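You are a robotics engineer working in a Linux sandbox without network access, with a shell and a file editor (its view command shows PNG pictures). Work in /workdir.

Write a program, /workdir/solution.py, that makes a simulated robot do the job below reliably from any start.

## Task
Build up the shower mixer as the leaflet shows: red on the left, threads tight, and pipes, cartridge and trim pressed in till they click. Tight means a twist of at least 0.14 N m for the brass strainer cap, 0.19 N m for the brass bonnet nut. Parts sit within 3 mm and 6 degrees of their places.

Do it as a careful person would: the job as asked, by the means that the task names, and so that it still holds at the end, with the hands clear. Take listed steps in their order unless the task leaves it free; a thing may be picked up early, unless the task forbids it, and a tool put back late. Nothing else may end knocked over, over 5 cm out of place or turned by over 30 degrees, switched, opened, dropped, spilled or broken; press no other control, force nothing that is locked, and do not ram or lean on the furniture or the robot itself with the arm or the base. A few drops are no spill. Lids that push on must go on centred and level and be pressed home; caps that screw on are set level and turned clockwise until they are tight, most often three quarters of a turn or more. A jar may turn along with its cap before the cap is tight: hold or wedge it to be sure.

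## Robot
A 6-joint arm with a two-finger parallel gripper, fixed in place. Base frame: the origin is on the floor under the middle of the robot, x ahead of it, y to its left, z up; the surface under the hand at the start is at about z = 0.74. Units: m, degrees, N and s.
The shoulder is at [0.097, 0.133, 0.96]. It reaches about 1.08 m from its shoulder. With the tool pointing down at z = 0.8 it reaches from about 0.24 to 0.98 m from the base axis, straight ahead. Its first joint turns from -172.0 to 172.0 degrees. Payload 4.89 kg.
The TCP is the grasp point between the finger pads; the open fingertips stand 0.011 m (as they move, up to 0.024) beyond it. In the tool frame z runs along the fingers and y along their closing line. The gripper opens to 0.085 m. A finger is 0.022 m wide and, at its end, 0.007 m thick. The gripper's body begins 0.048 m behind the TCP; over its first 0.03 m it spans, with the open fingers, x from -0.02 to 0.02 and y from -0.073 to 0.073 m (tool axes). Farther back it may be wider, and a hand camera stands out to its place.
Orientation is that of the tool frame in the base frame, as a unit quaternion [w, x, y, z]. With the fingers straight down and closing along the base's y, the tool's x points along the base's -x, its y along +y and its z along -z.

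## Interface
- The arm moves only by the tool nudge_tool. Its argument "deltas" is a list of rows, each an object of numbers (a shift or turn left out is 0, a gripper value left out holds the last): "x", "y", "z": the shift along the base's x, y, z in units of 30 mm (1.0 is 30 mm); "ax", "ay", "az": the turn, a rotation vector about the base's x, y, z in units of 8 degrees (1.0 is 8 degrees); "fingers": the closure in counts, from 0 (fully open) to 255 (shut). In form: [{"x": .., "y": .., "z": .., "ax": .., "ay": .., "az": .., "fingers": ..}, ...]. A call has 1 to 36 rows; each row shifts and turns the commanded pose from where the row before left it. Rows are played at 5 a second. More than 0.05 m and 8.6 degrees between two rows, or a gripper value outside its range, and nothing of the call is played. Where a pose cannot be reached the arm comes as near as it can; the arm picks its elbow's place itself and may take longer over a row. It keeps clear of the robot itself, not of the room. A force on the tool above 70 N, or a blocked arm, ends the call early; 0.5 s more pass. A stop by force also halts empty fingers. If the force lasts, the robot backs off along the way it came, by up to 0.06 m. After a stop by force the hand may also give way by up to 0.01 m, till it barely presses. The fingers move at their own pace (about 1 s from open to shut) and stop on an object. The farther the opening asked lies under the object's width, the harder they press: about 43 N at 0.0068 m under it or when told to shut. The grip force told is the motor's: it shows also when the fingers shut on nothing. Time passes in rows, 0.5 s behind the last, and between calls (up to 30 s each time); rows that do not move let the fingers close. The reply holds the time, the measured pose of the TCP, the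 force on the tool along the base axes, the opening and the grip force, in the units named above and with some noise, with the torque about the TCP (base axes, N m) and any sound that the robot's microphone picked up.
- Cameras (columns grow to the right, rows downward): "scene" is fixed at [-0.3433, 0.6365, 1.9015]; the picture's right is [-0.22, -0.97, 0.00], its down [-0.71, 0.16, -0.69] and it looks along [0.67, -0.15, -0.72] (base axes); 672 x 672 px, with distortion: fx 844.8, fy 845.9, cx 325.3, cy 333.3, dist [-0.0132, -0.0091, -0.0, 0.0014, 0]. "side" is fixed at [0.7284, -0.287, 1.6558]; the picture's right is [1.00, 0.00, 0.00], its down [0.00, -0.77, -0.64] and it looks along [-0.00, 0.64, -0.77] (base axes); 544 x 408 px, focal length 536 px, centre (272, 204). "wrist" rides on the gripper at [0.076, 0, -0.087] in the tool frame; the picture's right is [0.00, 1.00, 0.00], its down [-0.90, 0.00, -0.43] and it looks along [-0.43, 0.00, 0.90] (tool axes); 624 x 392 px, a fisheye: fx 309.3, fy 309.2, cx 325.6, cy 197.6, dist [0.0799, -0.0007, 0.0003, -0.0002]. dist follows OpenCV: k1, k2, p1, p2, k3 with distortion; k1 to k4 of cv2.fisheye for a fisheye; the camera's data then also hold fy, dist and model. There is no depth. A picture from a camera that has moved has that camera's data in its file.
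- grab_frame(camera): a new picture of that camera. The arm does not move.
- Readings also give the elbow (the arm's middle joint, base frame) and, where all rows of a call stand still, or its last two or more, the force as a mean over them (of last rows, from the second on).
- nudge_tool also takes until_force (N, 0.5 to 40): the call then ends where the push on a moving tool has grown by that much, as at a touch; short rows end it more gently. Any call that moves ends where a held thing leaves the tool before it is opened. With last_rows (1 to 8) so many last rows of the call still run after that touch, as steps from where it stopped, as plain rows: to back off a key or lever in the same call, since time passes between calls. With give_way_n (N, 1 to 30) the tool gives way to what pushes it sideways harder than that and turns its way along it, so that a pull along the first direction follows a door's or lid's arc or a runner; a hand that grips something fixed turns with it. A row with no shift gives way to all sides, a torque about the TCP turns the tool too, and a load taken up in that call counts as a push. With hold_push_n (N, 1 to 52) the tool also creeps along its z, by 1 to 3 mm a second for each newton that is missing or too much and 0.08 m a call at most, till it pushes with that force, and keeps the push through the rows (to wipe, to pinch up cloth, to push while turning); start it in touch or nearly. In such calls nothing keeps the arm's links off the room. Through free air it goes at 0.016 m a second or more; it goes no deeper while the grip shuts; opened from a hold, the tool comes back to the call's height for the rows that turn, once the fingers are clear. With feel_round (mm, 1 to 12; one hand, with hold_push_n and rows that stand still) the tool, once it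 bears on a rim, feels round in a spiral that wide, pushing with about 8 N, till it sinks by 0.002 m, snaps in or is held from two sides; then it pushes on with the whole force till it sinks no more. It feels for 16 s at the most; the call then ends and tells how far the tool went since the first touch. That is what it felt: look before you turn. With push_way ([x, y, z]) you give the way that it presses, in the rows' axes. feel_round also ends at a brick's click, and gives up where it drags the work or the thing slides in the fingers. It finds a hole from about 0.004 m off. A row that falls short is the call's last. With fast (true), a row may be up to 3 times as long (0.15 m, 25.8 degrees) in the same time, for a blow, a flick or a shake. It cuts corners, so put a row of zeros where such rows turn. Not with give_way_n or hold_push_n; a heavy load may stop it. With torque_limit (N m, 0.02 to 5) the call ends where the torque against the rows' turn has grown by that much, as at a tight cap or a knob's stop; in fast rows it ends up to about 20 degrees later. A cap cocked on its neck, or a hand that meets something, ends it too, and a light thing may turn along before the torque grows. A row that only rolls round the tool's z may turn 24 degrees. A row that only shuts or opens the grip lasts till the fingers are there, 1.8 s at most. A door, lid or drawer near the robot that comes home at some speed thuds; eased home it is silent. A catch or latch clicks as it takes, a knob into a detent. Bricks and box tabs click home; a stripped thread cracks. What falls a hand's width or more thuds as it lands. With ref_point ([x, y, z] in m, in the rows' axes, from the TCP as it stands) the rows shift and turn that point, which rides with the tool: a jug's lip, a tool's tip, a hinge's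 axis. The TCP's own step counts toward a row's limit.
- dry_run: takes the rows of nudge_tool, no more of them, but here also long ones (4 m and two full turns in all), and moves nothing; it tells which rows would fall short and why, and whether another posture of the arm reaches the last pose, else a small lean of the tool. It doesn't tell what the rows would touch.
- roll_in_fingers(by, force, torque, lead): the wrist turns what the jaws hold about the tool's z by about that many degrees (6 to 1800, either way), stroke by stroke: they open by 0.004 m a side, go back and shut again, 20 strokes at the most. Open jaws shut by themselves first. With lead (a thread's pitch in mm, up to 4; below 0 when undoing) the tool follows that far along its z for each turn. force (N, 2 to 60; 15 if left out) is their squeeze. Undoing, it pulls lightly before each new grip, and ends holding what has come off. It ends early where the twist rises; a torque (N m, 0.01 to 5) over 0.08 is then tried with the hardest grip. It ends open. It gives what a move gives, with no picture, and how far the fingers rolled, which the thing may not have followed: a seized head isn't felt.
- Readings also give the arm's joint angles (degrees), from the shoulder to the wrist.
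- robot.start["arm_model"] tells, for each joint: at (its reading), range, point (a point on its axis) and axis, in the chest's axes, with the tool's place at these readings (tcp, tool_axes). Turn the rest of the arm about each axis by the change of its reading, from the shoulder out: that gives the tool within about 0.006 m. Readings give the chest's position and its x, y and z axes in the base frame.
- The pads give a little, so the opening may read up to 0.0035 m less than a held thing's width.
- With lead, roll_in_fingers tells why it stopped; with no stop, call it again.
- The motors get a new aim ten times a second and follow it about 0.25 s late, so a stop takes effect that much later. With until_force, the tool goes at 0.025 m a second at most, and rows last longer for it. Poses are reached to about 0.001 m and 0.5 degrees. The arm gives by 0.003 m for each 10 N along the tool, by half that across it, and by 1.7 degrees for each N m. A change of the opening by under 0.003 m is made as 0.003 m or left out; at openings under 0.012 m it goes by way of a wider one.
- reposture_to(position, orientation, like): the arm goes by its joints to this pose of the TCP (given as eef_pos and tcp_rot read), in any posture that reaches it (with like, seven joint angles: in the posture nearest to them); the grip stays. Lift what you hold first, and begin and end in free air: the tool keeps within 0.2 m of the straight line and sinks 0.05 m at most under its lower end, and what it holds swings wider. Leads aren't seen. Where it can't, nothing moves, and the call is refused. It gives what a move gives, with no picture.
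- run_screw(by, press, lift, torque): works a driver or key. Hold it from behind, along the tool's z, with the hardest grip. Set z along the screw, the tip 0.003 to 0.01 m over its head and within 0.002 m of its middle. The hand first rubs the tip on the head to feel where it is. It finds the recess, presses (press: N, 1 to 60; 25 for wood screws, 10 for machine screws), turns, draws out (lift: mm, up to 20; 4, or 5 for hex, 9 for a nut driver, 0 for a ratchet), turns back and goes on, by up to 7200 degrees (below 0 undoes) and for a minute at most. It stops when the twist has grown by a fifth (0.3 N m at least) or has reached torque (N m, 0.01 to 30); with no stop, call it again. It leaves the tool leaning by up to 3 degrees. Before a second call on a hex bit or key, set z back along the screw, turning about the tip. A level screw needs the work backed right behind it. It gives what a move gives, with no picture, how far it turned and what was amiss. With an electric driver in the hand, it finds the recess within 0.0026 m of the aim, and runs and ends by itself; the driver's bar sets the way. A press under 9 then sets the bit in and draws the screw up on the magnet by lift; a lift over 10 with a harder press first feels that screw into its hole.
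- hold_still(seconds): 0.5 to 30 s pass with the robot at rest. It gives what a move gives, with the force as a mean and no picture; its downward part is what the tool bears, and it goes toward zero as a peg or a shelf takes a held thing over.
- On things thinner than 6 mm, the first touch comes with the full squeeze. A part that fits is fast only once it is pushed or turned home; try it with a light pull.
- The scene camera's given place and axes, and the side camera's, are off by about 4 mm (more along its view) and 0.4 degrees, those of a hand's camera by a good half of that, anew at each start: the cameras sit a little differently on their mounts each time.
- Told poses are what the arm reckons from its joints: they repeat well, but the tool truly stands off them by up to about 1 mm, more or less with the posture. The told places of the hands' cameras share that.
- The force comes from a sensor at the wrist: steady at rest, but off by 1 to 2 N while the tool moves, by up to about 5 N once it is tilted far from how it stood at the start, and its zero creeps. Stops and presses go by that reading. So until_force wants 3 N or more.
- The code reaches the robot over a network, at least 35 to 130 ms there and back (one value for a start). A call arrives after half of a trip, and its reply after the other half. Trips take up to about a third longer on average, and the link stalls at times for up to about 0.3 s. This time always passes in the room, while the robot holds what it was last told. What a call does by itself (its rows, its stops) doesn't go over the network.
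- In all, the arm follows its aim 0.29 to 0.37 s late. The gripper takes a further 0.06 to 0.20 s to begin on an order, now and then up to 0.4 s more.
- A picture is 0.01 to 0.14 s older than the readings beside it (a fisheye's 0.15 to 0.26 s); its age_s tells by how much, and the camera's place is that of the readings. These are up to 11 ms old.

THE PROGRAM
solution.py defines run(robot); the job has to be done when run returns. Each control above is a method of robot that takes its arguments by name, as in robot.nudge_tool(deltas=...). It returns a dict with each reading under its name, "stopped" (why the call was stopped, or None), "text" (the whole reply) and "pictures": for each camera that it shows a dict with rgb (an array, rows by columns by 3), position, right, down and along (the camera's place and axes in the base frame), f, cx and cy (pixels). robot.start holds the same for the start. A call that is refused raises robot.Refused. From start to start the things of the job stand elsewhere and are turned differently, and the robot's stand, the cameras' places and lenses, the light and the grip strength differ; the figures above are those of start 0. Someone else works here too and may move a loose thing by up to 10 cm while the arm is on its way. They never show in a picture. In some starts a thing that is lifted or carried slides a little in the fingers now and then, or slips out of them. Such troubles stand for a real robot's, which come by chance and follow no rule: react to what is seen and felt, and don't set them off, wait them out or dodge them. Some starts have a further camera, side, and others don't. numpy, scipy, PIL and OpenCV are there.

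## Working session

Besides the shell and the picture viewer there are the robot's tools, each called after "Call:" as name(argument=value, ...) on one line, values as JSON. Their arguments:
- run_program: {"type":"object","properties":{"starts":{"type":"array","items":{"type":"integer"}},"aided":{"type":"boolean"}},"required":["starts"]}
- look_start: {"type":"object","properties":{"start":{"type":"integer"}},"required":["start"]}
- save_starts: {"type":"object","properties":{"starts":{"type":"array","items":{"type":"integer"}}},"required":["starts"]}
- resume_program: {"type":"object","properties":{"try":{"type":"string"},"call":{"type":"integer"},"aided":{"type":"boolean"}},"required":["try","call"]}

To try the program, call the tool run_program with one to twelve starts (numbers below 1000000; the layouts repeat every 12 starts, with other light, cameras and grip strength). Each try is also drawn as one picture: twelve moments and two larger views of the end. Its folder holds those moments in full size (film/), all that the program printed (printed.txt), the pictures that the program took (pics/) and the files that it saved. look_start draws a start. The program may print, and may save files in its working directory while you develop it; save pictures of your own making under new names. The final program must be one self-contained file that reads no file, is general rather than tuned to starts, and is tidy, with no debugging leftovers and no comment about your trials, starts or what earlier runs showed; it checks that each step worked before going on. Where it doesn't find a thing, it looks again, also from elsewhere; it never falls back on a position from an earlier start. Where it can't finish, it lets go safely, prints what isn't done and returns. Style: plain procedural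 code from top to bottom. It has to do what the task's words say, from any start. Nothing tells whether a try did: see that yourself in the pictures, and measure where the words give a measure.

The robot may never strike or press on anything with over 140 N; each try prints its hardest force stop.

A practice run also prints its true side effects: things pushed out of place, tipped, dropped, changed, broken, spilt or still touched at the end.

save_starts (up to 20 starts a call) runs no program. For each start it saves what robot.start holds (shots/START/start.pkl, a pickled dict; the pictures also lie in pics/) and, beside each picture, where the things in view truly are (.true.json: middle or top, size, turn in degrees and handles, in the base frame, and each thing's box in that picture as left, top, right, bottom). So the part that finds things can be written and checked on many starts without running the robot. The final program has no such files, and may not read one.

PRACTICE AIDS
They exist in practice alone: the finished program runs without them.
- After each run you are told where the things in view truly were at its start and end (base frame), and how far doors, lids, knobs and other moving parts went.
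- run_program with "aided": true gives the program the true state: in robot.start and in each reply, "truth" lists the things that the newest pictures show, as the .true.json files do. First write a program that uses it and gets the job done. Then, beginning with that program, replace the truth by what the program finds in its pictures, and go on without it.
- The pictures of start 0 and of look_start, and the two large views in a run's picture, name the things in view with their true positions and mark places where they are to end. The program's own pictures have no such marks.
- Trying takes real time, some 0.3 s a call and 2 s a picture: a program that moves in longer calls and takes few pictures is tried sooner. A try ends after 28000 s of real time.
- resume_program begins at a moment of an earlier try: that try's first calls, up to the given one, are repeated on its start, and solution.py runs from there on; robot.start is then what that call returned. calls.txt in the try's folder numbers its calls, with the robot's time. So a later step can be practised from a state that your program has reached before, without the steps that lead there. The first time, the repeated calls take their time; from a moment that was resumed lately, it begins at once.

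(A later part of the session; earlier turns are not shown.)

```bash
cd /workdir/dev; cat e_world.py
```

```text
# The table. WORLD holds the poses of the body and the leaflet, and the loose and the fitted parts with theirs.
# A loose part is "sure" once it is known which way up it rests.

WORLD = {"body": None, "leaflet": None, "plate's rest": [], "loose": [], "fitted": [], "steps": [],
         "false finds": [], "failed holds": [], "in doubt": True}
CELL, MAP_CORNER, MAP_SHAPE = 0.001, np.array([-0.5, -1.2]), (2400, 1900)


def solids_of(parts):
    return [apply(part["pose"], solid) for part in parts for solid in BULK[part["name"]]]


def middle_of(part):
    return apply(part["pose"], centre_of(part["name"]))


def bottom_of(part):
    return np.vstack(solids_of([part]))[:, 2].min()


def gap(a, b):
    """The level distance of two points."""
    return math.hypot(*(a - b)[:2])


def is_standing(part):
    return tilt_of(part["pose"]) < 25


def drop_from_list(part):
    WORLD["loose"] = [other for other in WORLD["loose"] if other is not part]


def mixer_solids():
    fixed = CASTING + POSTS + [solid for _, solid in LABELS]
    return [apply(WORLD["body"], solid) for solid in fixed] + solids_of(WORLD["fitted"])


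def obstacles(*leaving_out):
    leaflet = [] if WORLD["leaflet"] is None else [apply(WORLD["leaflet"], solid) for solid in LEAFLET]
    loose = [part for part in WORLD["loose"] if not any(part is other for other in leaving_out)]
    return [apply(WORLD["body"], BLOCK)] + mixer_solids() + leaflet + solids_of(loose)


def cells(points):
    return np.clip((points[..., :2] - MAP_CORNER) / CELL, 0, np.subtract(MAP_SHAPE[::-1], 1)).round().astype(np.int32)


def relief(solids, margin):
    """Two maps: how high and how low these solids reach, each grown by the margin."""
    maps = np.full((2, *MAP_SHAPE), TABLE - MM, np.float32)
    for layer, sign in zip(maps, (1, -1)):
        for solid in sorted(solids, key=lambda points: np.max(sign * points[:, 2])):
            corners, level = cv2.convexHull(cells(solid)), sign * (np.max(sign * solid[:, 2]) + margin)
            cv2.fillConvexPoly(layer, corners, level)
            cv2.polylines(layer, [corners], True, level, max(2 * round(margin / CELL), 1))
    return maps


def sunk(points, heights):
    """How far the deepest of the points lies under the top of things; less than zero where all are above."""
    at = cells(points)
    return np.max(heights[0, at[..., 1], at[..., 0]] - points[..., 2])


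def struck(points, heights):
    """The share of the points that lie in something. Those under an overhang are free."""
    at, z = cells(points), points[..., 2]
    top, underside = heights[:, at[..., 1], at[..., 0]]
    return np.mean((z < top) & (z > underside) | (z < TABLE - MM))


def load_points(opening):
    """The hand and what it holds, in the tool's frame."""
    part, hand = ARM["held"], hand_points(round(opening, 3))
    return np.vstack([hand, apply(part["grip"], cloud(BULK[part["name"]]))]) if part else hand


def route(start, goal):
    """Places from start to goal. With a part in the hand they bend round other things, and keep in from the edges."""
    t = np.linspace(0, 1, 60)[:, None]
    straight, aside = start + t * (goal - start), heading(bearing(goal - start) + 90)
    if not ARM["held"]:
        return straight
    heights = relief(obstacles(), radius_of(ARM["held"]["name"]))[0] - TABLE

    def risk(curve):
        (x, y, _), out = apply(np.linalg.inv(WORLD["body"]), curve).T, np.hypot(*(curve - ARM["base"]).T[:2])
        at_edge = (abs(x) > 0.52) | (y < -0.28) | (out < 0.42) | (out > 0.88)
        weights = 1 + 150 * heights[tuple(cells(curve).T[::-1])] + 8 * at_edge
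        return np.linalg.norm(np.diff(curve, axis=0), axis=1) @ weights[1:]

    bends = itertools.product(np.linspace(-0.2, 0.2, 21), np.linspace(-0.08, 0.08, 9))
    return min((straight + aside * (a * np.sin(np.pi * t) + b * np.sin(2 * np.pi * t)) for a, b in bends), key=risk)


def travel(goal, opening=None):
    """Goes to the goal just over everything in the way; lower and slower with a part in the hand."""
    start, (margin, stride) = ARM["aim"], (0.014, 0.024) if ARM["held"] else (0.025, 0.048)
    points = np.vstack([load_points(ARM["reply"]["opening"]), load_points(opening or ARM["reply"]["opening"])])
    curve, ends = route(start[:3, 3], goal[:3, 3]), [np.r_[m[:3, 2], roll_of(m)] for m in (start, goal)]
    way = np.r_[0, np.cumsum(np.linalg.norm(np.diff(curve, axis=0), axis=1) + 1e-9)]
    count = 2 + int(max(abs(ends[1][3] - ends[0][3]) / 7.5, way[-1] / (0.8 * stride), apart(start, goal)[1] / 7))
    places = np.column_stack([np.interp(np.linspace(0, way[-1], count), way, column) for column in curve.T])
    marks = [within_reach(rolled(place, v[:3], v[3])) for place, v in zip(places, np.linspace(*ends, count))]
    floor = np.maximum(relief(obstacles(), margin), TABLE + 0.8 * margin)
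    needs = np.array([m[2, 3] + max(sunk(np.vstack([apply(m, points), arm_points(m)]), floor), 0) for m in marks])
    steps = np.arange(count)
    levels = np.max(needs - 0.022 * np.maximum(abs(steps[:, None] - steps) - 1, 0), 1)
    marks = [start] + [within_reach(pose(at_height(m[:3, 3], z), m[:3, :3])) for m, z in zip(marks, levels)] + [goal]
    path = [m for a, b in zip(marks, marks[1:]) for m in line(a, b, stride, 8.4)]
    if not follow(path + [goal] * 2, opening=opening):
        raise Setback("the arm was stopped on its way")


def view_pose(target, height, roll, slant=14):
    """A tool pose from which the camera, this high over the target, sees it at this slant."""
    z, sight = -UP, turn(ACROSS, -slant)[:, 2]
    for _ in range(40):
        tool = rolled(target, z, roll)
        along = tool[:3, :3] @ sight
        tool = shifted(tool, along * height / along[2] - tool[:3, :3] @ NOMINAL_MOUNT[:3, 3])
        if spare_reach(tool) > 0.01 or z[2] > -0.75:
            break
        z = unit(z - 0.03 * easier(target))
    return tool


def look_from(tool):
    """Takes a picture from this pose, or from over it where something is in the way."""
    points = np.vstack([apply(tool, hand_points(FULL_OPEN)), arm_points(tool)])
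    travel(within_reach(shifted(tool, UP * max(sunk(points, relief(obstacles(), 0.025)), 0))), FULL_OPEN)
    return take_picture()


def measure_body(guess):
    """Looks into the body from four sides, which tells its pose and how the camera sits on the hand."""
    WORLD["body"] = guess
    pics = [look_from(pose(guess[:3, 3] + 0.16 * UP, frame(guess[:3, :3] @ heading(side), -UP)))
            for side in (150, -130, -50, 30)]
    body = match(new_plan(pics, guess, 0.14, 0.11), "ports", [twist(yaw) for yaw in range(-8, 9)])[0][1]
    looks = LOOKS["ports"] + [("dark", post) for post in POSTS]
    found = fit_outline(pics, looks, body, (5, 5, 0, 0, 0, 3), (8, 5, 3, 2, 1.5), mount=NOMINAL_MOUNT)
    if found["quality"] > 0.35:
        WORLD["body"], ARM["mount"] = found["pose"], found["mount"]
    return found["quality"] > 0.35


def find_body():
    pics = [prepared(pic) for camera, pic in ARM["robot"].start["pictures"].items() if camera == "scene"]
    for attempt in range(3):
        plan = new_plan(pics, pose((0.5, 0, TABLE)), 0.55, 0.8, 0.004)
        if measure_body(match(plan, "body", [twist(yaw) for yaw in range(0, 360, 4)])[0][1]):
            return True
        pics = [look_from(view_pose(at_height(0.65 * heading(side), TABLE), 0.5, 30 * attempt))
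                for side in (-30, 0, 30, 60, 90)]
    return False


def edges_of(name):
    return LOOKS[name] if name == "plate" else [(None, solid) for solid in BULK[name] + RIMS.get(name, [])]


def refine(part, pics, reaches=(5, 3, 2, 1.5)):
    """Fits a resting part's outline to the pictures. Tells which share of the outline was seen."""
    name, tilt = part["name"], tilt_of(part["pose"])
    has_yaw = name in ("cap", "plate", "lever") or 25 < tilt < 155
    slack = (3, 3, *((4, 4, 4) if name == "plate" else (0.5 * (tilt > 25), 0, 0)), 4 * has_yaw)
    if name in ("sleeve", "lever") and not is_standing(part):
        found = fit_outline(pics, edges_of(name), part["pose"], slack, reaches, BULK[name])
    else:
        found = fit_outline(pics, looks_of(name, part["pose"]), part["pose"], slack, reaches)
        if found["quality"] > 0.25 and name == "lever":
            found = fit_outline(pics, edges_of(name), found["pose"], (2, 2, 0, 0, 0, 3), (4, 3, 2), BULK[name])
    if found["quality"] > 0.25:
        part["pose"] = found["pose"]
    return found["quality"]


def way_of(name):
    return next(step["way"] for step in WORLD["steps"] if step["name"] == name)


def set_pose(part, where):
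    """A pipe's ends look alike: it is taken to lie the way round in which it is fitted, till it fails to click."""
    reverse = "pipe" in part["name"] and where[:3, 2] @ way_of(part["name"]) < 0
    part["pose"] = where @ END_FOR_END if reverse else where


def is_still_there(part, plan):
    name = part["name"]
    stance = resting(name, plan["origin"][:3, :3].T @ part["pose"][:3, :3])
    return any(score > 0.5 * par_of(name, stance) and gap(apply(where, centre_of(name)), middle_of(part)) < 0.008
               for score, where in match(plan, name, [stance], 6))


def identify(pics, wanted, least):
    """Finds the wanted parts: the best matches first, and no doubtful one where another thing is."""
    pics, first = [without(pic, mixer_solids()) for pic in pics], WORLD["leaflet"] is None
    plans = [new_plan(pics, WORLD["body"], 0.62, 0.38)]
    WORLD["loose"], wanted = [part for part in WORLD["loose"] if is_still_there(part, plans[0])], list(wanted)
    if first:
        behind = new_plan(pics, WORLD["body"] @ pose((0, 0.25, 0)), 0.4, 0.15)
        WORLD["leaflet"] = match(behind, "leaflet", [twist(yaw) for yaw in range(-20, 21, 2)])[0][1]
    else:
        known = solids_of(WORLD["loose"]) + [apply(WORLD["leaflet"], solid) for solid in LEAFLET]
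        pics = [without(pic, known) for pic in pics]
        plans = [new_plan(pics, WORLD["body"], 0.62, 0.38),
                 new_plan(pics, shifted(WORLD["body"], BLOCK[-1, 2] * UP), *BLOCK[-1, :2])]
    for part in WORLD["loose"]:
        wanted.remove(part["name"])
    found = []
    for name, plan in itertools.product(sorted(set(wanted)), plans):
        options = [stance for tilt in TILTS[name][:1 if first else None] for stance in stances(name, tilt)]
        for score, where in match(plan, name, options, 8):
            part = {"name": name, "pose": where, "sure": first}
            doubts = sum(other == name and gap(place, middle_of(part)) < 0.02 for other, place in WORLD["false finds"])
            found.append((score / par_of(name, where) - 0.3 * doubts, part))
    for rating, part in sorted(found, key=lambda entry: -entry[0]):
        name, middle = part["name"], middle_of(part)
        taken = any(gap(middle, middle_of(other)) < 0.012 for other in WORLD["loose"])
        if name not in wanted or rating < least or taken:
            continue
        if rating < 0.85 and sunk(at_height(middle, bottom_of(part) + 0.01), relief(obstacles(), 0.004)) > 0:
            continue
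        showing = [pic for pic in pics if sample(pic["clear"], project(pic, [[middle]]))[0, 0] > 0.5]
        refine(part, sorted(showing, key=lambda pic: np.linalg.norm(pic["position"] - middle))[:4] or pics)
        set_pose(part, part["pose"])
        wanted.remove(name)
        WORLD["loose"].append(part)
    return wanted


def survey():
    """Looks the table over for the parts not yet fitted, and again from elsewhere as long as one is missing."""
    wanted = [step["name"] for step in WORLD["steps"][len(WORLD["fitted"]):]]
    for roll, least in ((0, 0.5), (60, 0.45), (-60, 0.4)):
        pics = [look_from(view_pose(apply(WORLD["body"], (x, y, 0)), 0.38, roll))
                for k, y in enumerate((-0.22, 0, 0.2)) for x in (-0.42, -0.14, 0.14, 0.42)[::(-1) ** k]]
        if not identify(pics, wanted, least):
            break
    WORLD["in doubt"] = False
    plates = [part["pose"][:3, 3] for part in WORLD["loose"] if part["name"] == "plate"]
    WORLD["plate's rest"] = WORLD["plate's rest"] or plates


def merit(found):
    return found["hits"] - 0.35 * found["points"]


def best_rest(name, pics, spot):
    """Tries a part in every stance round a spot. Tells the fit whose edges are best borne out by the pictures."""
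    plan, fits = new_plan(pics, pose(spot), 0.1, 0.1), []
    for tilt in TILTS[name]:
        options, size = stances(name, tilt), 2 if name == "cap" and tilt != 90 else 4
        for k in range(0, len(options), size):
            guess = match(plan, name, options[k:k + size], within=0.03)[0][1]
            fits.append(fit_outline(pics, edges_of(name), guess, (4, 4, 0, 0, 0, 10), (9, 6, 4, 2), BULK[name]))
    fits.sort(key=merit)
    leaning = [fit_outline(pics, edges_of(name), found["pose"], (4, 4, 4, 10, 10, 10), (9, 6, 4, 2), BULK[name])
               for found in fits[-4:]]
    return max(fits[-1], *leaning, key=lambda found: merit(found) + 0.15 * found["points"] * (found is fits[-1]))


def examine(part):
    """Looks at a part closely from four sides, to make sure that it is there and to tell how it rests."""
    name, middle, rolls = part["name"], middle_of(part), (-135, -45, 45, 135)
    rolls = sorted(rolls, key=lambda roll: roll * -np.sign(roll_of(ARM["aim"]) or 1))
    pics = [without(look_from(view_pose(middle, 0.17, roll, 30)), mixer_solids()) for roll in rolls]
    on_block = np.all(abs(apply(np.linalg.inv(WORLD["body"]), middle)[:2]) < BLOCK[-1, :2])
    found = best_rest(name, pics, at_height(middle, TABLE + on_block * BLOCK[-1, 2]))
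    if found["quality"] < 0.4:
        drop_from_list(part)
        WORLD["false finds"].append((name, middle))
        WORLD["in doubt"] = True
        return
    set_pose(part, found["pose"])
    if name == "cartridge" and is_standing(part):
        refine(part, pics)
        part["pose"] = part["pose"] @ twist(skew_of(name, part["pose"], pics))
    part["sure"] = True
```

```bash
cd /workdir/dev; cat f_handle.py
```

```text
# Taking parts and putting them down. A hold is the tool's pose in the part's frame; a grip is its inverse.

# The width of each part where it is taken, and how high on a standing part the fingertips come.
WIDTHS = {"strainer": 15, "cap": 35, "red pipe": 15, "blue pipe": 15, "cartridge": 17, "nut": 44, "ring": 30,
          "sleeve": 50, "plate": 56, "lever": 42, "button": 26}
FINGERTIPS = {"strainer": 31, "cap": 12, "cartridge": 60, "nut": 4, "ring": 2, "sleeve": 42, "plate": 10, "lever": 12,
              "button": 8}
# Where along its axis a part is taken when it lies, the best place first, and when it stands on its head.
ALONG = {"strainer": (36, 28), "cap": (18,), "red pipe": (40, 30, 50, 20, 70), "blue pipe": (40, 30, 50, 20, 70),
         "cartridge": (69,), "nut": (15, 9), "ring": (14, 6), "sleeve": (50, 30), "lever": (-3,), "button": (14,)}
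ALONG_ON_HEAD = {"strainer": 8, "cap": 8, "nut": 4, "lever": 3, "button": 3}
TORQUES = {"cap": 0.21, "nut": 0.28}
PLAY = 0.011
STAND_OFF = pose((0, 0, -0.06))
PITCHES = (0, 14, -14, 27, -27, 40, -40, 50, -50)
MARGINS = (0.002, 0.004, 0.008, 0.014)


def pinch(name, point, floor, side, pitch=0):
    """The tool's pose with the pads' ends round a point, but not under the floor, and with the camera on this side."""
    axes, end = frame(heading(side), -UP) @ turn(ACROSS, pitch), tip(WIDTHS[name] * MM)
    place = point - (end - 0.006) * axes[:, 2]
    return pose(at_height(place, max(place[2], floor - end * axes[2, 2] + 0.011 * abs(axes[2, 0]))), axes)


def standing_holds(name):
    """The ways to take a standing part. Only a straight hold, with any marks in the camera's sight, does to fit it.

    The lever's hub has eight sides, and only on its flats does it not turn in the fingers.
    """
    found = []
    for pitch, side in itertools.product(PITCHES, np.arange(-180, 180, 22.5 if name == "lever" else 15)):
        off = abs(wrap(side, 180))
        if name == "lever" and off > 45:
            continue
        sound = {"lever": off == 22.5, "plate": off <= 45, "cartridge": abs(side) <= 45}.get(name, True)
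        cost = {"lever": 4 * (abs(side) > 90) + 1 - sound, "plate": off / 15, "cartridge": abs(side) / 10}.get(name, 0)
        floor = max(FINGERTIPS[name] - abs(pitch) / 8, 9 if name == "plate" else 2)
        hold = pinch(name, np.zeros(3), floor * MM, side, pitch)
        found.append((cost + abs(pitch) / 8, hold, sound and not pitch))
        for aside in () if pitch else (-5, 5, -8, 8):
            ready = sound and name not in TORQUES and abs(aside) < 6
            found.append((cost + abs(aside) / 2, hold @ pose((aside * MM, 0, 0)), ready))
    return found


def holds(part):
    """All the ways to take a part, each with a cost and with whether the part can be fitted so."""
    name, where, found = part["name"], part["pose"], []
    if is_standing(part):
        return standing_holds(name)
    if tilt_of(where) < 155:
        places, sides = ALONG[name], (bearing(where[:3, 2]), bearing(-where[:3, 2]))
    else:
        places = [ALONG_ON_HEAD.get(name, 8)]
        sides = bearing(where[:3, 1]) + np.arange(0, 360, {"lever": 180, "cap": 30}.get(name, 15))
    for pitch, (k, along), side in itertools.product(PITCHES, enumerate(places), sides):
        tool = pinch(name, apply(where, along * MM * UP), bottom_of(part) + 0.002, side, pitch)
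        ready = "pipe" in name and along <= 50 and not pitch
        found.append((2 * k + abs(pitch) / 8, np.linalg.inv(where) @ tool, ready))
    return found


def crowding(tool, opening, maps):
    """How tight it is for the hand to come in to this pose: 0 with room to spare, infinite where it cannot."""
    back = tool @ STAND_OFF
    spare = min(spare_reach(tool), spare_reach(back))
    if spare < 0 or max(abs(roll_of(tool)), abs(roll_of(back))) > ROLL_LIMIT or not is_from_above(tool):
        return math.inf
    hand = apply(tool, hand_points(round(opening, 3)))
    if struck(hand, maps[0]) or sunk(np.vstack([arm_points(tool), arm_points(back)]), maps[-1]) > 0:
        return math.inf
    swept = np.vstack([hand - k * 0.02 * tool[:3, 2] for k in range(4)])
    touched = sum(struck(swept, heights) > 0 for heights in maps)
    return (0, 2, 5, 12, math.inf)[touched] + 3 * (spare < 0.02)


def open_holds(part, solids=None):
    """The holds that the hand can get to, the best first."""
    maps = [relief(solids or obstacles(part), margin) for margin in MARGINS]
    found = []
    for cost, hold, ready in holds(part):
        tool = part["pose"] @ hold
        cost += crowding(tool, WIDTHS[part["name"]] * MM + PLAY, maps) + abs(roll_of(tool)) / 100
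        failures = sum(max(np.divide(apart(tool, failed), (0.015, 25))) < 1 for failed in WORLD["failed holds"])
        cost += 6 * failures if failures < 3 else math.inf
        if cost < math.inf:
            found.append((cost, hold, ready))
    return sorted(found, key=lambda entry: entry[0])


def close_on(part):
    """Shuts the fingers on a part, which brings it to the middle between them."""
    width = WIDTHS[part["name"]] * MM
    if not (set_fingers(0) and width - 0.005 < ARM["reply"]["opening"] < width + 0.003):
        raise Setback(f"the fingers did not get hold of the {part['name']}")
    grip = np.linalg.inv(ARM["tool"]) @ part["pose"]
    grip[1, 3] = 0
    ARM["held"] = dict(part, grip=grip, width=width)


def release():
    opening, ARM["held"] = ARM["held"]["width"] + PLAY, None
    set_fingers(opening)
    ARM["aim"] = ARM["tool"]


def draw_back(distance=0.06):
    move(within_reach(ARM["aim"] @ pose((0, 0, -distance))), 0.015)


def pick_up(part, hold):
    name = part["name"]
    WORLD["in doubt"], part["sure"] = True, False
    travel(part["pose"] @ hold @ STAND_OFF, WIDTHS[name] * MM + PLAY)
    if refine(part, [without(take_picture(), mixer_solids())], (6, 4, 3, 2, 1.5)) < 0.25:
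        raise Setback(f"the {name} is no longer where it was")
    goal = part["pose"] @ hold
    WORLD["failed holds"].append(goal)
    settle(goal @ STAND_OFF, 0.001, 2)
    if move(goal, 0.005, until_force=7):
        settle(goal, 0.0006, 3)
    elif apart(ARM["tool"], goal)[0] > 0.003:
        raise Setback(f"the fingers met something on their way to the {name}")
    close_on(part)
    WORLD["failed holds"].pop()
    drop_from_list(part)
    lift_clear()


def lift_clear():
    """Lifts the part a little, and draws it out from under whatever overhangs it."""
    points, heights = apply(ARM["aim"], load_points(ARM["reply"]["opening"])), relief(obstacles(), 0.004)
    shifts = [reach * heading(side) for reach in np.arange(0, 0.05, 0.004) for side in range(0, 360, 20)]
    shift = next((s for s in shifts if sunk(points + s + 0.008 * UP, heights) < 0), shifts[0])
    lifted = shifted(ARM["aim"], 0.008 * UP)
    path = line(ARM["aim"], lifted, 0.004) + line(lifted, within_reach(shifted(lifted, shift)), 0.004)
    if not follow(path, until_force=15):
        raise Setback(f"the {ARM['held']['name']} is caught")


def free_spots(part):
    """Places within easy reach that leave room round the part, also when the mixer is finished; the nearest first."""
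    radius = radius_of(part["name"])
    for room in (0.06, 0.03):
        heights = relief(obstacles(part) + solids_of(WORLD["steps"]), radius + room)
        grid = itertools.product(np.arange(-0.44, 0.45, 0.02), np.arange(-0.28, 0.15, 0.02), [0])
        spots = [spot for spot in apply(WORLD["body"], list(grid))
                 if sunk(spot, heights) < 0 and 0.46 < gap(spot, ARM["base"]) < 0.82
                 and all(gap(spot, rest) > radius + room + 0.11 for rest in WORLD["plate's rest"])]
        if spots:
            break
    return sorted(spots, key=lambda spot: gap(spot, part["pose"][:3, 3]))[:60:10]


def stance_in_hand(name, hold, tilt):
    """How a part that is held so rests at this tilt, with the fingers level and the hand above it."""
    square = turn(UP, 90 - bearing(hold[:3, 1]))
    options = [turn(ACROSS, angle) @ square for angle in (tilt, -tilt)]
    return resting(name, min(options, key=lambda axes: axes[2] @ hold[:3, 2]))


def is_from_above(tool):
    return tool[2, 2] < -0.55


def can_land(name, hold, tilt):
    """Whether the hand stays over the table when it puts a part that is held so down at this tilt."""
    tool = stance_in_hand(name, hold, tilt) @ hold
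    return is_from_above(tool) and apply(tool, hand_points(round(WIDTHS[name] * MM + PLAY, 3)))[:, 2].min() > -MM


def landing(part, hold, stance, spots, maps):
    """The best pose in which to put a part down in this stance, or None. A lying part must be easy to stand up."""
    name, now, opening = part["name"], part["pose"] @ hold, WIDTHS[part["name"]] * MM + PLAY
    onward = [] if "pipe" in name or not 45 < tilt_of(stance) < 135 else [
        other for _, other, _ in holds({"name": name, "pose": stance})
        if can_land(name, other, 30 * (name == "lever"))][:4]
    for spot in spots if is_from_above(stance @ hold) else []:
        found = []
        for yaw in range(0, 360, 20):
            where = upright(spot, yaw) @ stance
            tool, outward = where @ hold, heading(bearing(spot - ARM["base"]))
            cost = abs(roll_of(tool) - roll_of(now)) / 40 - 3 * tool[:3, 2] @ outward + crowding(tool, opening, maps)
            if "pipe" in name:
                cost -= 30 * where[:3, 2] @ way_of(name)
            elif onward and cost < math.inf:
                cost += 2 * min(crowding(where @ other, opening, maps) for other in onward)
            found.append((cost, where))
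        cost, where = min(found, key=lambda entry: entry[0])
        if cost < math.inf:
            return where
    return None


def plan_landing(part, choices):
    """One of these holds and a pose to put the part down in: as near upright as can be, and a pipe lying.

    A lever from its side is let go at a slant, from which it tips onto its foot.
    """
    name, spots, maps = part["name"], free_spots(part), [relief(obstacles(part), margin) for margin in MARGINS]
    for tilt in (90,) if "pipe" in name else (0, 30, 90, 180) if name == "lever" else (0, 90, 180):
        for hold in choices:
            where = landing(part, hold, stance_in_hand(name, hold, tilt), spots, maps)
            if where is not None:
                return hold, where
    raise Setback(f"there is no place to put the {name} down")


def put_down(where, sure):
    part = ARM["held"]
    goal = where @ np.linalg.inv(part["grip"])
    travel(shifted(goal, 0.02 * UP))
    settle(shifted(goal, 0.02 * UP), 0.001, 2)
    tare = force()
    advance(-0.026 * UP, 0.002, until_force=4)
    ease(-UP, tare)
    shift = at_height(ARM["tool"][:3, 3] - goal[:3, 3], 0)
    release()
    WORLD["loose"].append({"name": part["name"], "pose": shifted(where, shift), "sure": sure})
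    draw_back(0.07)


def lanes(part):
    """The ways in which a part can slide into the open, each with the length that takes."""
    middle, others = middle_of(part), obstacles(part)
    core = 0.7 * apply(part["pose"], cloud(BULK[part["name"]])) + 0.3 * middle
    tight, roomy = relief(others, MM), relief(others, 0.025)
    for side in bearing(part["pose"][:3, 2] + 0.01 * WORLD["body"][:3, 0]) + np.arange(0, 360, 15):
        for length in np.arange(0.01, 0.25, 0.01):
            if struck(core + length * heading(side), tight):
                break
            if length > 0.025 and sunk(at_height(middle, bottom_of(part) + 0.03) + length * heading(side), roomy) < 0:
                yield side, length
                break


def shove(part):
    """Pushes a part that the fingers cannot get round into the open with their shut tips. Tells whether it could."""
    middle, points, found = middle_of(part), np.vstack(solids_of([part])), [(math.inf, None, None)]
    before, after = ([relief(solids, margin) for margin in MARGINS] for solids in (obstacles(), obstacles(part)))
    options = itertools.product(lanes(part), (0, -7, 7, -12, 12), range(0, 360, 90), PITCHES)
    for (side, length), aside, facing, pitch in options:
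        way, axes = heading(side), frame(heading(side + facing), -UP) @ turn(ACROSS, pitch)
        behind = middle + way * (np.min((points - middle) @ way) - 0.016) + aside * MM * heading(side + 90)
        tool = pose(at_height(behind, bottom_of(part) + 0.003 + 0.011 * abs(axes[2, 0])) - tip(0) * axes[:, 2], axes)
        cost = 50 * length + abs(aside) / 4 + abs(pitch) / 4 + abs(roll_of(tool)) / 100 + crowding(tool, 0, before)
        for share in np.arange(length + 0.005, 0, -0.015):
            cost += 0 if cost == math.inf else crowding(shifted(tool, share * way), 0, after) * 0.015 / length
        found.append((cost, tool, (length + 0.005) * way))
    cost, tool, stroke = min(found, key=lambda entry: entry[0])
    if cost == math.inf:
        return False
    WORLD["in doubt"], part["sure"] = True, False
    travel(tool @ STAND_OFF, 0)
    settle(tool @ STAND_OFF, 0.001, 2)
    if move(tool, 0.005, until_force=6):
        advance(stroke, 0.003, until_force=12)
    draw_back()
    return True


def put_aside(part):
    """Moves a part to where it is easy to take. Where the hand cannot get at it, a neighbour in the way goes first."""
    choices = open_holds(part)
    if not choices:
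        near = sorted(WORLD["loose"], key=lambda other: gap(middle_of(other), middle_of(part)))[1:]
        near = [other for other in near if gap(middle_of(other), middle_of(part)) < 0.2 and open_holds(other)]
        in_the_way = [other for other in near if open_holds(part, obstacles(part, other))]
        if not in_the_way and shove(part):
            return
        if near:
            return put_aside((in_the_way or near)[0])
        part["sure"] = False
        raise Setback(f"the hand cannot get at the {part['name']}")
    hold, where = plan_landing(part, [hold for _, hold, _ in choices])
    pick_up(part, hold)
    put_down(where, is_standing(part) and part["name"] != "cartridge" or "pipe" in part["name"])
    WORLD["in doubt"] = False
```

```bash
cd /workdir/dev; cat g_fit.py
```

```text
# The assembly, in the leaflet's order. Lengths in millimetres: x and z of the part's foot at its place; how far
# short of its place it is brought, and where it stops sliding freely; the opening and the height at which the
# fingertips feel it afterwards.

ORDER = [
    # name        x      z    yaw   start  free  opening  top   finish
    ("strainer",  -66,   52,  None,  40,    0,    0,      40,   "rest"),
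    ("strainer",  66,    52,  None,  40,    0,    0,      40,   "rest"),
    ("cap",       -66,   72,  None,  30,    5,    0,      26,   "screw"),
    ("cap",       66,    72,  None,  30,    5,    0,      26,   "screw"),
    ("red pipe",  -194,  0,   0,     32,    1.5,  0,      0,    "click"),
    ("blue pipe", 194,   0,   180,   32,    1.5,  0,      0,    "click"),
    ("cartridge", 0,     52,  90,    62,    26,   0,      106,  "click"),
    ("nut",       0,     92,  None,  75,    6.5,  24,     18,   "screw"),
    ("ring",      0,     110, None,  57,    0,    21,     12,   "press"),
    ("sleeve",    0,     75,  None,  92,    0,    41,     60,   "press"),
    ("plate",     0,     108, 0,     60,    1.5,  66,     5.5,  "click"),
    ("lever",     0,     138, -90,   30,    2,    19,     30,   "click"),
    ("button",    0,     162, None,  16,    1.5,  0,      16,   "click"),
]
PUSHES = {"click": 56, "press": 25}


def list_steps(body):
    steps = []
    for name, x, z, yaw, start, free, opening, top, finish in ORDER:
        if "pipe" in name:
            seat = body @ upright((x * MM, 0, INLET_HEIGHT), yaw) @ pose(axes=turn(ACROSS, 90))
            way = seat[:3, 2]
            touch = pose(seat[:3, 3] - 0.011 * way + 0.012 * UP, frame(way, -UP))
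        else:
            seat, way = body @ upright((x * MM, 0, z * MM), yaw or 0), -UP
            touch = pose(seat[:3, 3] + (top * MM + tip(opening * MM)) * UP, frame(-body[:3, 1], -UP))
        steps.append({"name": name, "pose": seat, "way": way, "keyed": yaw is not None, "start": start * MM,
                      "free": free * MM, "touch": touch, "opening": opening * MM, "finish": finish,
                      "entered": False, "tight": False, "clicks before": 0, "retries": 0})
    return steps


def seat_for(step, grip):
    """The tool's pose with the part at its place. A round part may be turned any way."""
    tool = step["pose"] @ np.linalg.inv(grip)
    if step["keyed"]:
        return tool
    roll = -150 if step["finish"] == "screw" else np.clip(roll_of(ARM["aim"]), -90, 90)
    return step["pose"] @ twist(roll_of(tool) - roll) @ np.linalg.inv(grip)


def is_fast(step):
    """Whether the part has been turned tight, or has clicked since it was set on."""
    return step["tight"] or (step["finish"] == "click" and ARM["clicks"] > step["clicks before"])


def enter(step):
    """Notes that from now on the part may be on the mixer."""
    step.update({"entered": True, "tight": False, "clicks before": ARM["clicks"], "retries": 0})


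def short_of(step, goal):
    return (goal[:3, 3] - ARM["tool"][:3, 3]) @ step["way"]


def make_room(step):
    """Moves a loose part that would be in the hand's way, or hard to get at once this step is done."""
    hand = np.vstack([apply(shifted(step["touch"], -back * step["way"]), hand_points(0.026))
                      for back in np.arange(-0.04 * ("pipe" in step["name"]), step["start"] + 0.02, 0.01)])
    for part in WORLD["loose"]:
        if part["name"] != step["name"] and np.linalg.norm((middle_of(part) - step["pose"][:3, 3])[:2]) < 0.2:
            now, then = (min([cost for cost, _, _ in open_holds(part, obstacles(part) + solids_of(more))] + [99])
                         for more in ([], [step]))
            if then > now + 3 or sunk(hand, relief(solids_of([part]), 0.006)) > 0:
                put_aside(part)
                return True
    return False


def fetch(step):
    """Ends with the step's part in the hand, held so that it can be fitted. Tells whether the part was found."""
    for _ in range(10):
        if WORLD["in doubt"] or not any(part["name"] == step["name"] for part in WORLD["loose"]):
            survey()
        for part in [part for part in WORLD["loose"] if not part["sure"]]:
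            examine(part)
        parts = [part for part in WORLD["loose"] if part["name"] == step["name"]]
        if WORLD["in doubt"] or (parts and make_room(step)):
            continue
        if not parts:
            return False
        parts.sort(key=lambda part: np.linalg.norm(middle_of(part) - step["pose"][:3, 3]))
        for part in parts:
            for _, hold, ready in open_holds(part):
                if ready and (not step["keyed"] or abs(roll_of(step["pose"] @ hold)) < ROLL_LIMIT - 15):
                    pick_up(part, hold)
                    return True
        put_aside(parts[0])
    raise Setback(f"no good hold of the {step['name']} was found")


def check_grip():
    """Looks at the part in the fingers, and takes account of it where it has slid or turned."""
    part, pic = ARM["held"], take_picture()
    name, expected = part["name"], pic["tool"] @ part["grip"]
    if "pipe" in name:
        slack, lead, limit = (3, 3, 3, 4, 4, 0), 0.09 * UP, 0.011
    else:
        slack, lead, limit = (0.2, 0.2, 4, 0.5, 0.5, 6 * (name in ("plate", "lever"))), 0 * UP, 0.003
    found = fit_outline([pic], looks_of(name, expected), expected, slack, (10, 6, 4, 3, 2, 1.5))
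    if found["quality"] > 0.4 and np.linalg.norm(apply(found["pose"], lead) - apply(expected, lead)) > limit:
        expected = found["pose"]
    if name in ("cartridge", "plate", "lever"):
        expected = expected @ twist(skew_of(name, expected, [pic]))
    part["grip"] = np.linalg.inv(pic["tool"]) @ expected


def bring(step):
    """Carries the part to just short of its place. Tells the tool's pose with the part in its place."""
    back = -step["way"] * step["start"]
    travel(shifted(seat_for(step, ARM["held"]["grip"]), back))
    check_grip()
    goal = seat_for(step, ARM["held"]["grip"])
    settle(shifted(goal, back), way=step["way"])
    enter(step)
    WORLD["in doubt"] = False
    return goal


def slide_in(step, goal, tare):
    """Moves the part in as far as it goes freely, and feels for the hole where it lands on a rim."""
    way = step["way"]
    for _ in range(4):
        advance(way * max(short_of(step, goal) - step["free"] + 0.001, 0), 0.002, until_force=7)
        if short_of(step, goal) < step["free"] + 0.0025:
            return
        ease(way, tare)
        follow([ARM["aim"]] * 3, hold_push_n=10, feel_round=4, push_way=way.tolist())
        ease(way, tare)
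    raise Setback(f"the {step['name']} does not go in")


def press(step, goal, tare, limit):
    """Pushes in small steps till it clicks. A level push bends the wrist, which each step makes up for."""
    way = step["way"]
    stride = np.r_[0.0018 * way - 0.00012 * (1 + way[2]) * UP, 0.17 * np.cross(-UP, way)]
    for _ in range(45):
        if is_fast(step) or (tare - ARM["reply"]["ft_force"]) @ way > limit or short_of(step, goal) < -0.003:
            break
        if not follow([changed(ARM["aim"], stride)]):
            break


def find_notch(step, goal, tare):
    """Where the cartridge's lug stands on the rim, twists it a little either way until it goes into the notch."""
    angle = 0
    for target in (*range(2, 11, 2), *range(-2, -15, -2), *range(12, 19, 2), 0):
        if is_fast(step) or not 0.0025 < short_of(step, goal) < 0.009:
            return
        spin(target - angle, 2, torque_limit=0.6)
        press(step, goal, tare, 22)
        angle = target


def take_hold(step, short, skew, roll):
    """Takes a part that is on the mixer, this far short of its place and this askew. Tells the tool's pose at home."""
    name, back = step["name"], -step["way"] * short
    part = {"name": name, "pose": shifted(step["pose"], back) @ twist(skew)}
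    options = [(cost, hold) for cost, hold, ready in holds(part) if ready]
    hold = min(options, key=lambda entry: entry[0] + abs(roll_of(part["pose"] @ entry[1]) - roll) / 15)[1]
    tool = part["pose"] @ hold
    travel(tool @ STAND_OFF, WIDTHS[name] * MM + PLAY)
    if not move(tool, 0.005, until_force=7):
        raise Setback(f"the fingers met something beside the {name}")
    settle(tool, 0.0006, 3)
    close_on(part)
    return step["pose"] @ hold


def screw(step, rest):
    """Turns the part clockwise, stroke by stroke, until it is tight."""
    name = step["name"]
    place = pinch(name, step["pose"][:3, 3], step["pose"][2, 3] + (FINGERTIPS[name] + 3) * MM, 0)[:3, 3]
    for _ in range(9):
        if not spin(min(120 - roll_of(ARM["aim"]), 284), 8, hold_push_n=5, torque_limit=0.12):
            while ARM["reply"]["moment"][2] - rest < TORQUES[name] and roll_of(ARM["aim"]) < ROLL_LIMIT:
                spin(2)
            step["tight"] = ARM["reply"]["moment"][2] - rest >= TORQUES[name]
        release()
        if step["tight"]:
            return
        spin(-ROLL_LIMIT - roll_of(ARM["aim"]))
        settle(rolled(place, -UP, -ROLL_LIMIT), 0.0007, 2)
        close_on(step)
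    release()


def insert(step, goal):
    tare, rest = force(), ARM["reply"]["moment"][2]
    slide_in(step, goal, tare)
    if step["finish"] == "screw":
        screw(step, rest)
    else:
        if "pipe" in step["name"]:
            press(step, goal, tare, 44)
        if step["name"] == "cartridge":
            press(step, goal, tare, 24)
            find_notch(step, goal, tare)
        ease(step["way"], tare)
        release()
    step["clear by"] = 0.012
    draw_back(0.07 if step["name"] in ("cartridge", "nut") else 0.05)


def skew_on_mixer(step):
    """Looks by how many degrees the plate or the lever is turned from its place."""
    return skew_of(step["name"], step["pose"], [take_picture()]) if step["name"] in ("plate", "lever") else 0


def feel_for(step):
    """Touches the part with the fingertips and presses it home. Tells how far it is short of its place, or None."""
    way, touch, start = step["way"], step["touch"], step.pop("clear by", step["start"] + 0.01)
    travel(shifted(touch, -way * start), step["opening"])
    settle(shifted(touch, -way * start), 0.0007, 3, way)
    tare, short = force(), None
    straight = step["finish"] in PUSHES and abs(skew_on_mixer(step)) < 2.5
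    if not advance(way * (start + 0.005), 0.002, until_force=5) and short_of(step, touch) > -0.0035:
        if straight and not is_fast(step) and short_of(step, touch) < step["free"] + 0.003:
            press(step, touch, tare, PUSHES[step["finish"]])
            ease(way, tare)
        short = short_of(step, touch)
    move(shifted(touch, -way * (start + 0.01)), 0.01)
    return short


def try_again(step, short):
    """Takes hold of a part that is not home and works it in once more, or takes it out where that is of no use."""
    name, cocked, skew = step["name"], step["tight"], skew_on_mixer(step)
    step["retries"] += 1
    goal = take_hold(step, short, skew, 150 if cocked else -150 if step["finish"] == "screw" else 0)
    if cocked:
        spin(-150 - roll_of(ARM["aim"]), 8)
        step["tight"] = False
    elif "pipe" in name and short < 0.004:
        ARM["held"]["reversed"] = True
        raise Setback(f"the {name} does not click this way round")
    elif is_fast(step) and abs(skew) > 4:
        raise Setback(f"the {name} sits askew")
    elif step["retries"] > 2 and step["finish"] != "screw":
        raise Setback(f"the {name} does not go home")
    elif skew:
        spin(skew, 4, torque_limit=0.3)
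    insert(step, goal)


def free_hand(step):
    """Backs out of wherever a setback has left the hand, and puts down what it still holds."""
    ARM["aim"], part = ARM["tool"], ARM["held"]
    if not part:
        if ARM.pop("slipped", False) and not step["entered"] and gap(ARM["tool"][:3, 3], step["pose"][:3, 3]) < 0.06:
            enter(step)
            WORLD["in doubt"] = True
        set_fingers(min(ARM["reply"]["opening"] + 0.006, FULL_OPEN))
        return draw_back(0.07)
    if step["entered"]:
        out = step["start"] - short_of(step, step["pose"] @ np.linalg.inv(part["grip"]))
        if not advance(-step["way"] * out, 0.004, until_force=40):
            release()
            return draw_back(0.07)
        step["entered"] = False
    if part.pop("reversed", False):
        part["grip"] = part["grip"] @ END_FOR_END
    part["pose"] = ARM["tool"] @ part["grip"]
    put_down(plan_landing(part, [np.linalg.inv(part["grip"])])[1], False)


def is_home(step, short):
    """Whether a part that is this far short of its place counts as fitted."""
    holding = is_fast(step) or step["finish"] in ("rest", "press")
    return short < 0.0025 and holding and abs(skew_on_mixer(step)) < 4.5


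def fit(step):
    """Does one step of the leaflet. Tells whether the part is at its place and fast."""
    upset = False
    for _ in range(16):
        try:
            if upset:
                free_hand(step)
            upset = False
            short = feel_for(step) if step["entered"] else None
            if short is None:
                WORLD["in doubt"] |= step["entered"]
                step["entered"] = False
                if not fetch(step):
                    print(f"The {step['name']} is nowhere to be seen.")
                    return False
                insert(step, bring(step))
            elif is_home(step, short):
                return True
            else:
                try_again(step, short)
        except (Setback, ARM["robot"].Refused) as setback:
            print(f"Fitting the {step['name']}: {setback}.")
            upset = True
    return False


def stand_clear():
    """Lowers whatever is still in the hand till it touches, lets go, and takes the hand away."""
    ARM["aim"] = ARM["tool"]
    if ARM["held"]:
        ARM["held"] = None
        advance((TABLE - ARM["tool"][2, 3]) * UP, 0.003, until_force=5)
        set_fingers(min(ARM["reply"]["opening"] + PLAY, FULL_OPEN))
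    draw_back(0.08)


def assemble():
    if not find_body():
        print("The mixer's body is nowhere to be seen.")
        return
    WORLD["steps"] = list_steps(WORLD["body"])
    for step in WORLD["steps"]:
        if not fit(step):
            return
        WORLD["fitted"].append(step)


def run(robot):
    connect(robot)
    for stage in (assemble, stand_clear):
        try:
            stage()
        except (Setback, robot.Refused) as setback:
            print(f"Stopped: {setback}.")
    if len(WORLD["fitted"]) < len(ORDER):
        print("Not fitted:", ", ".join(name for name, *_ in ORDER[len(WORLD["fitted"]):]))
```

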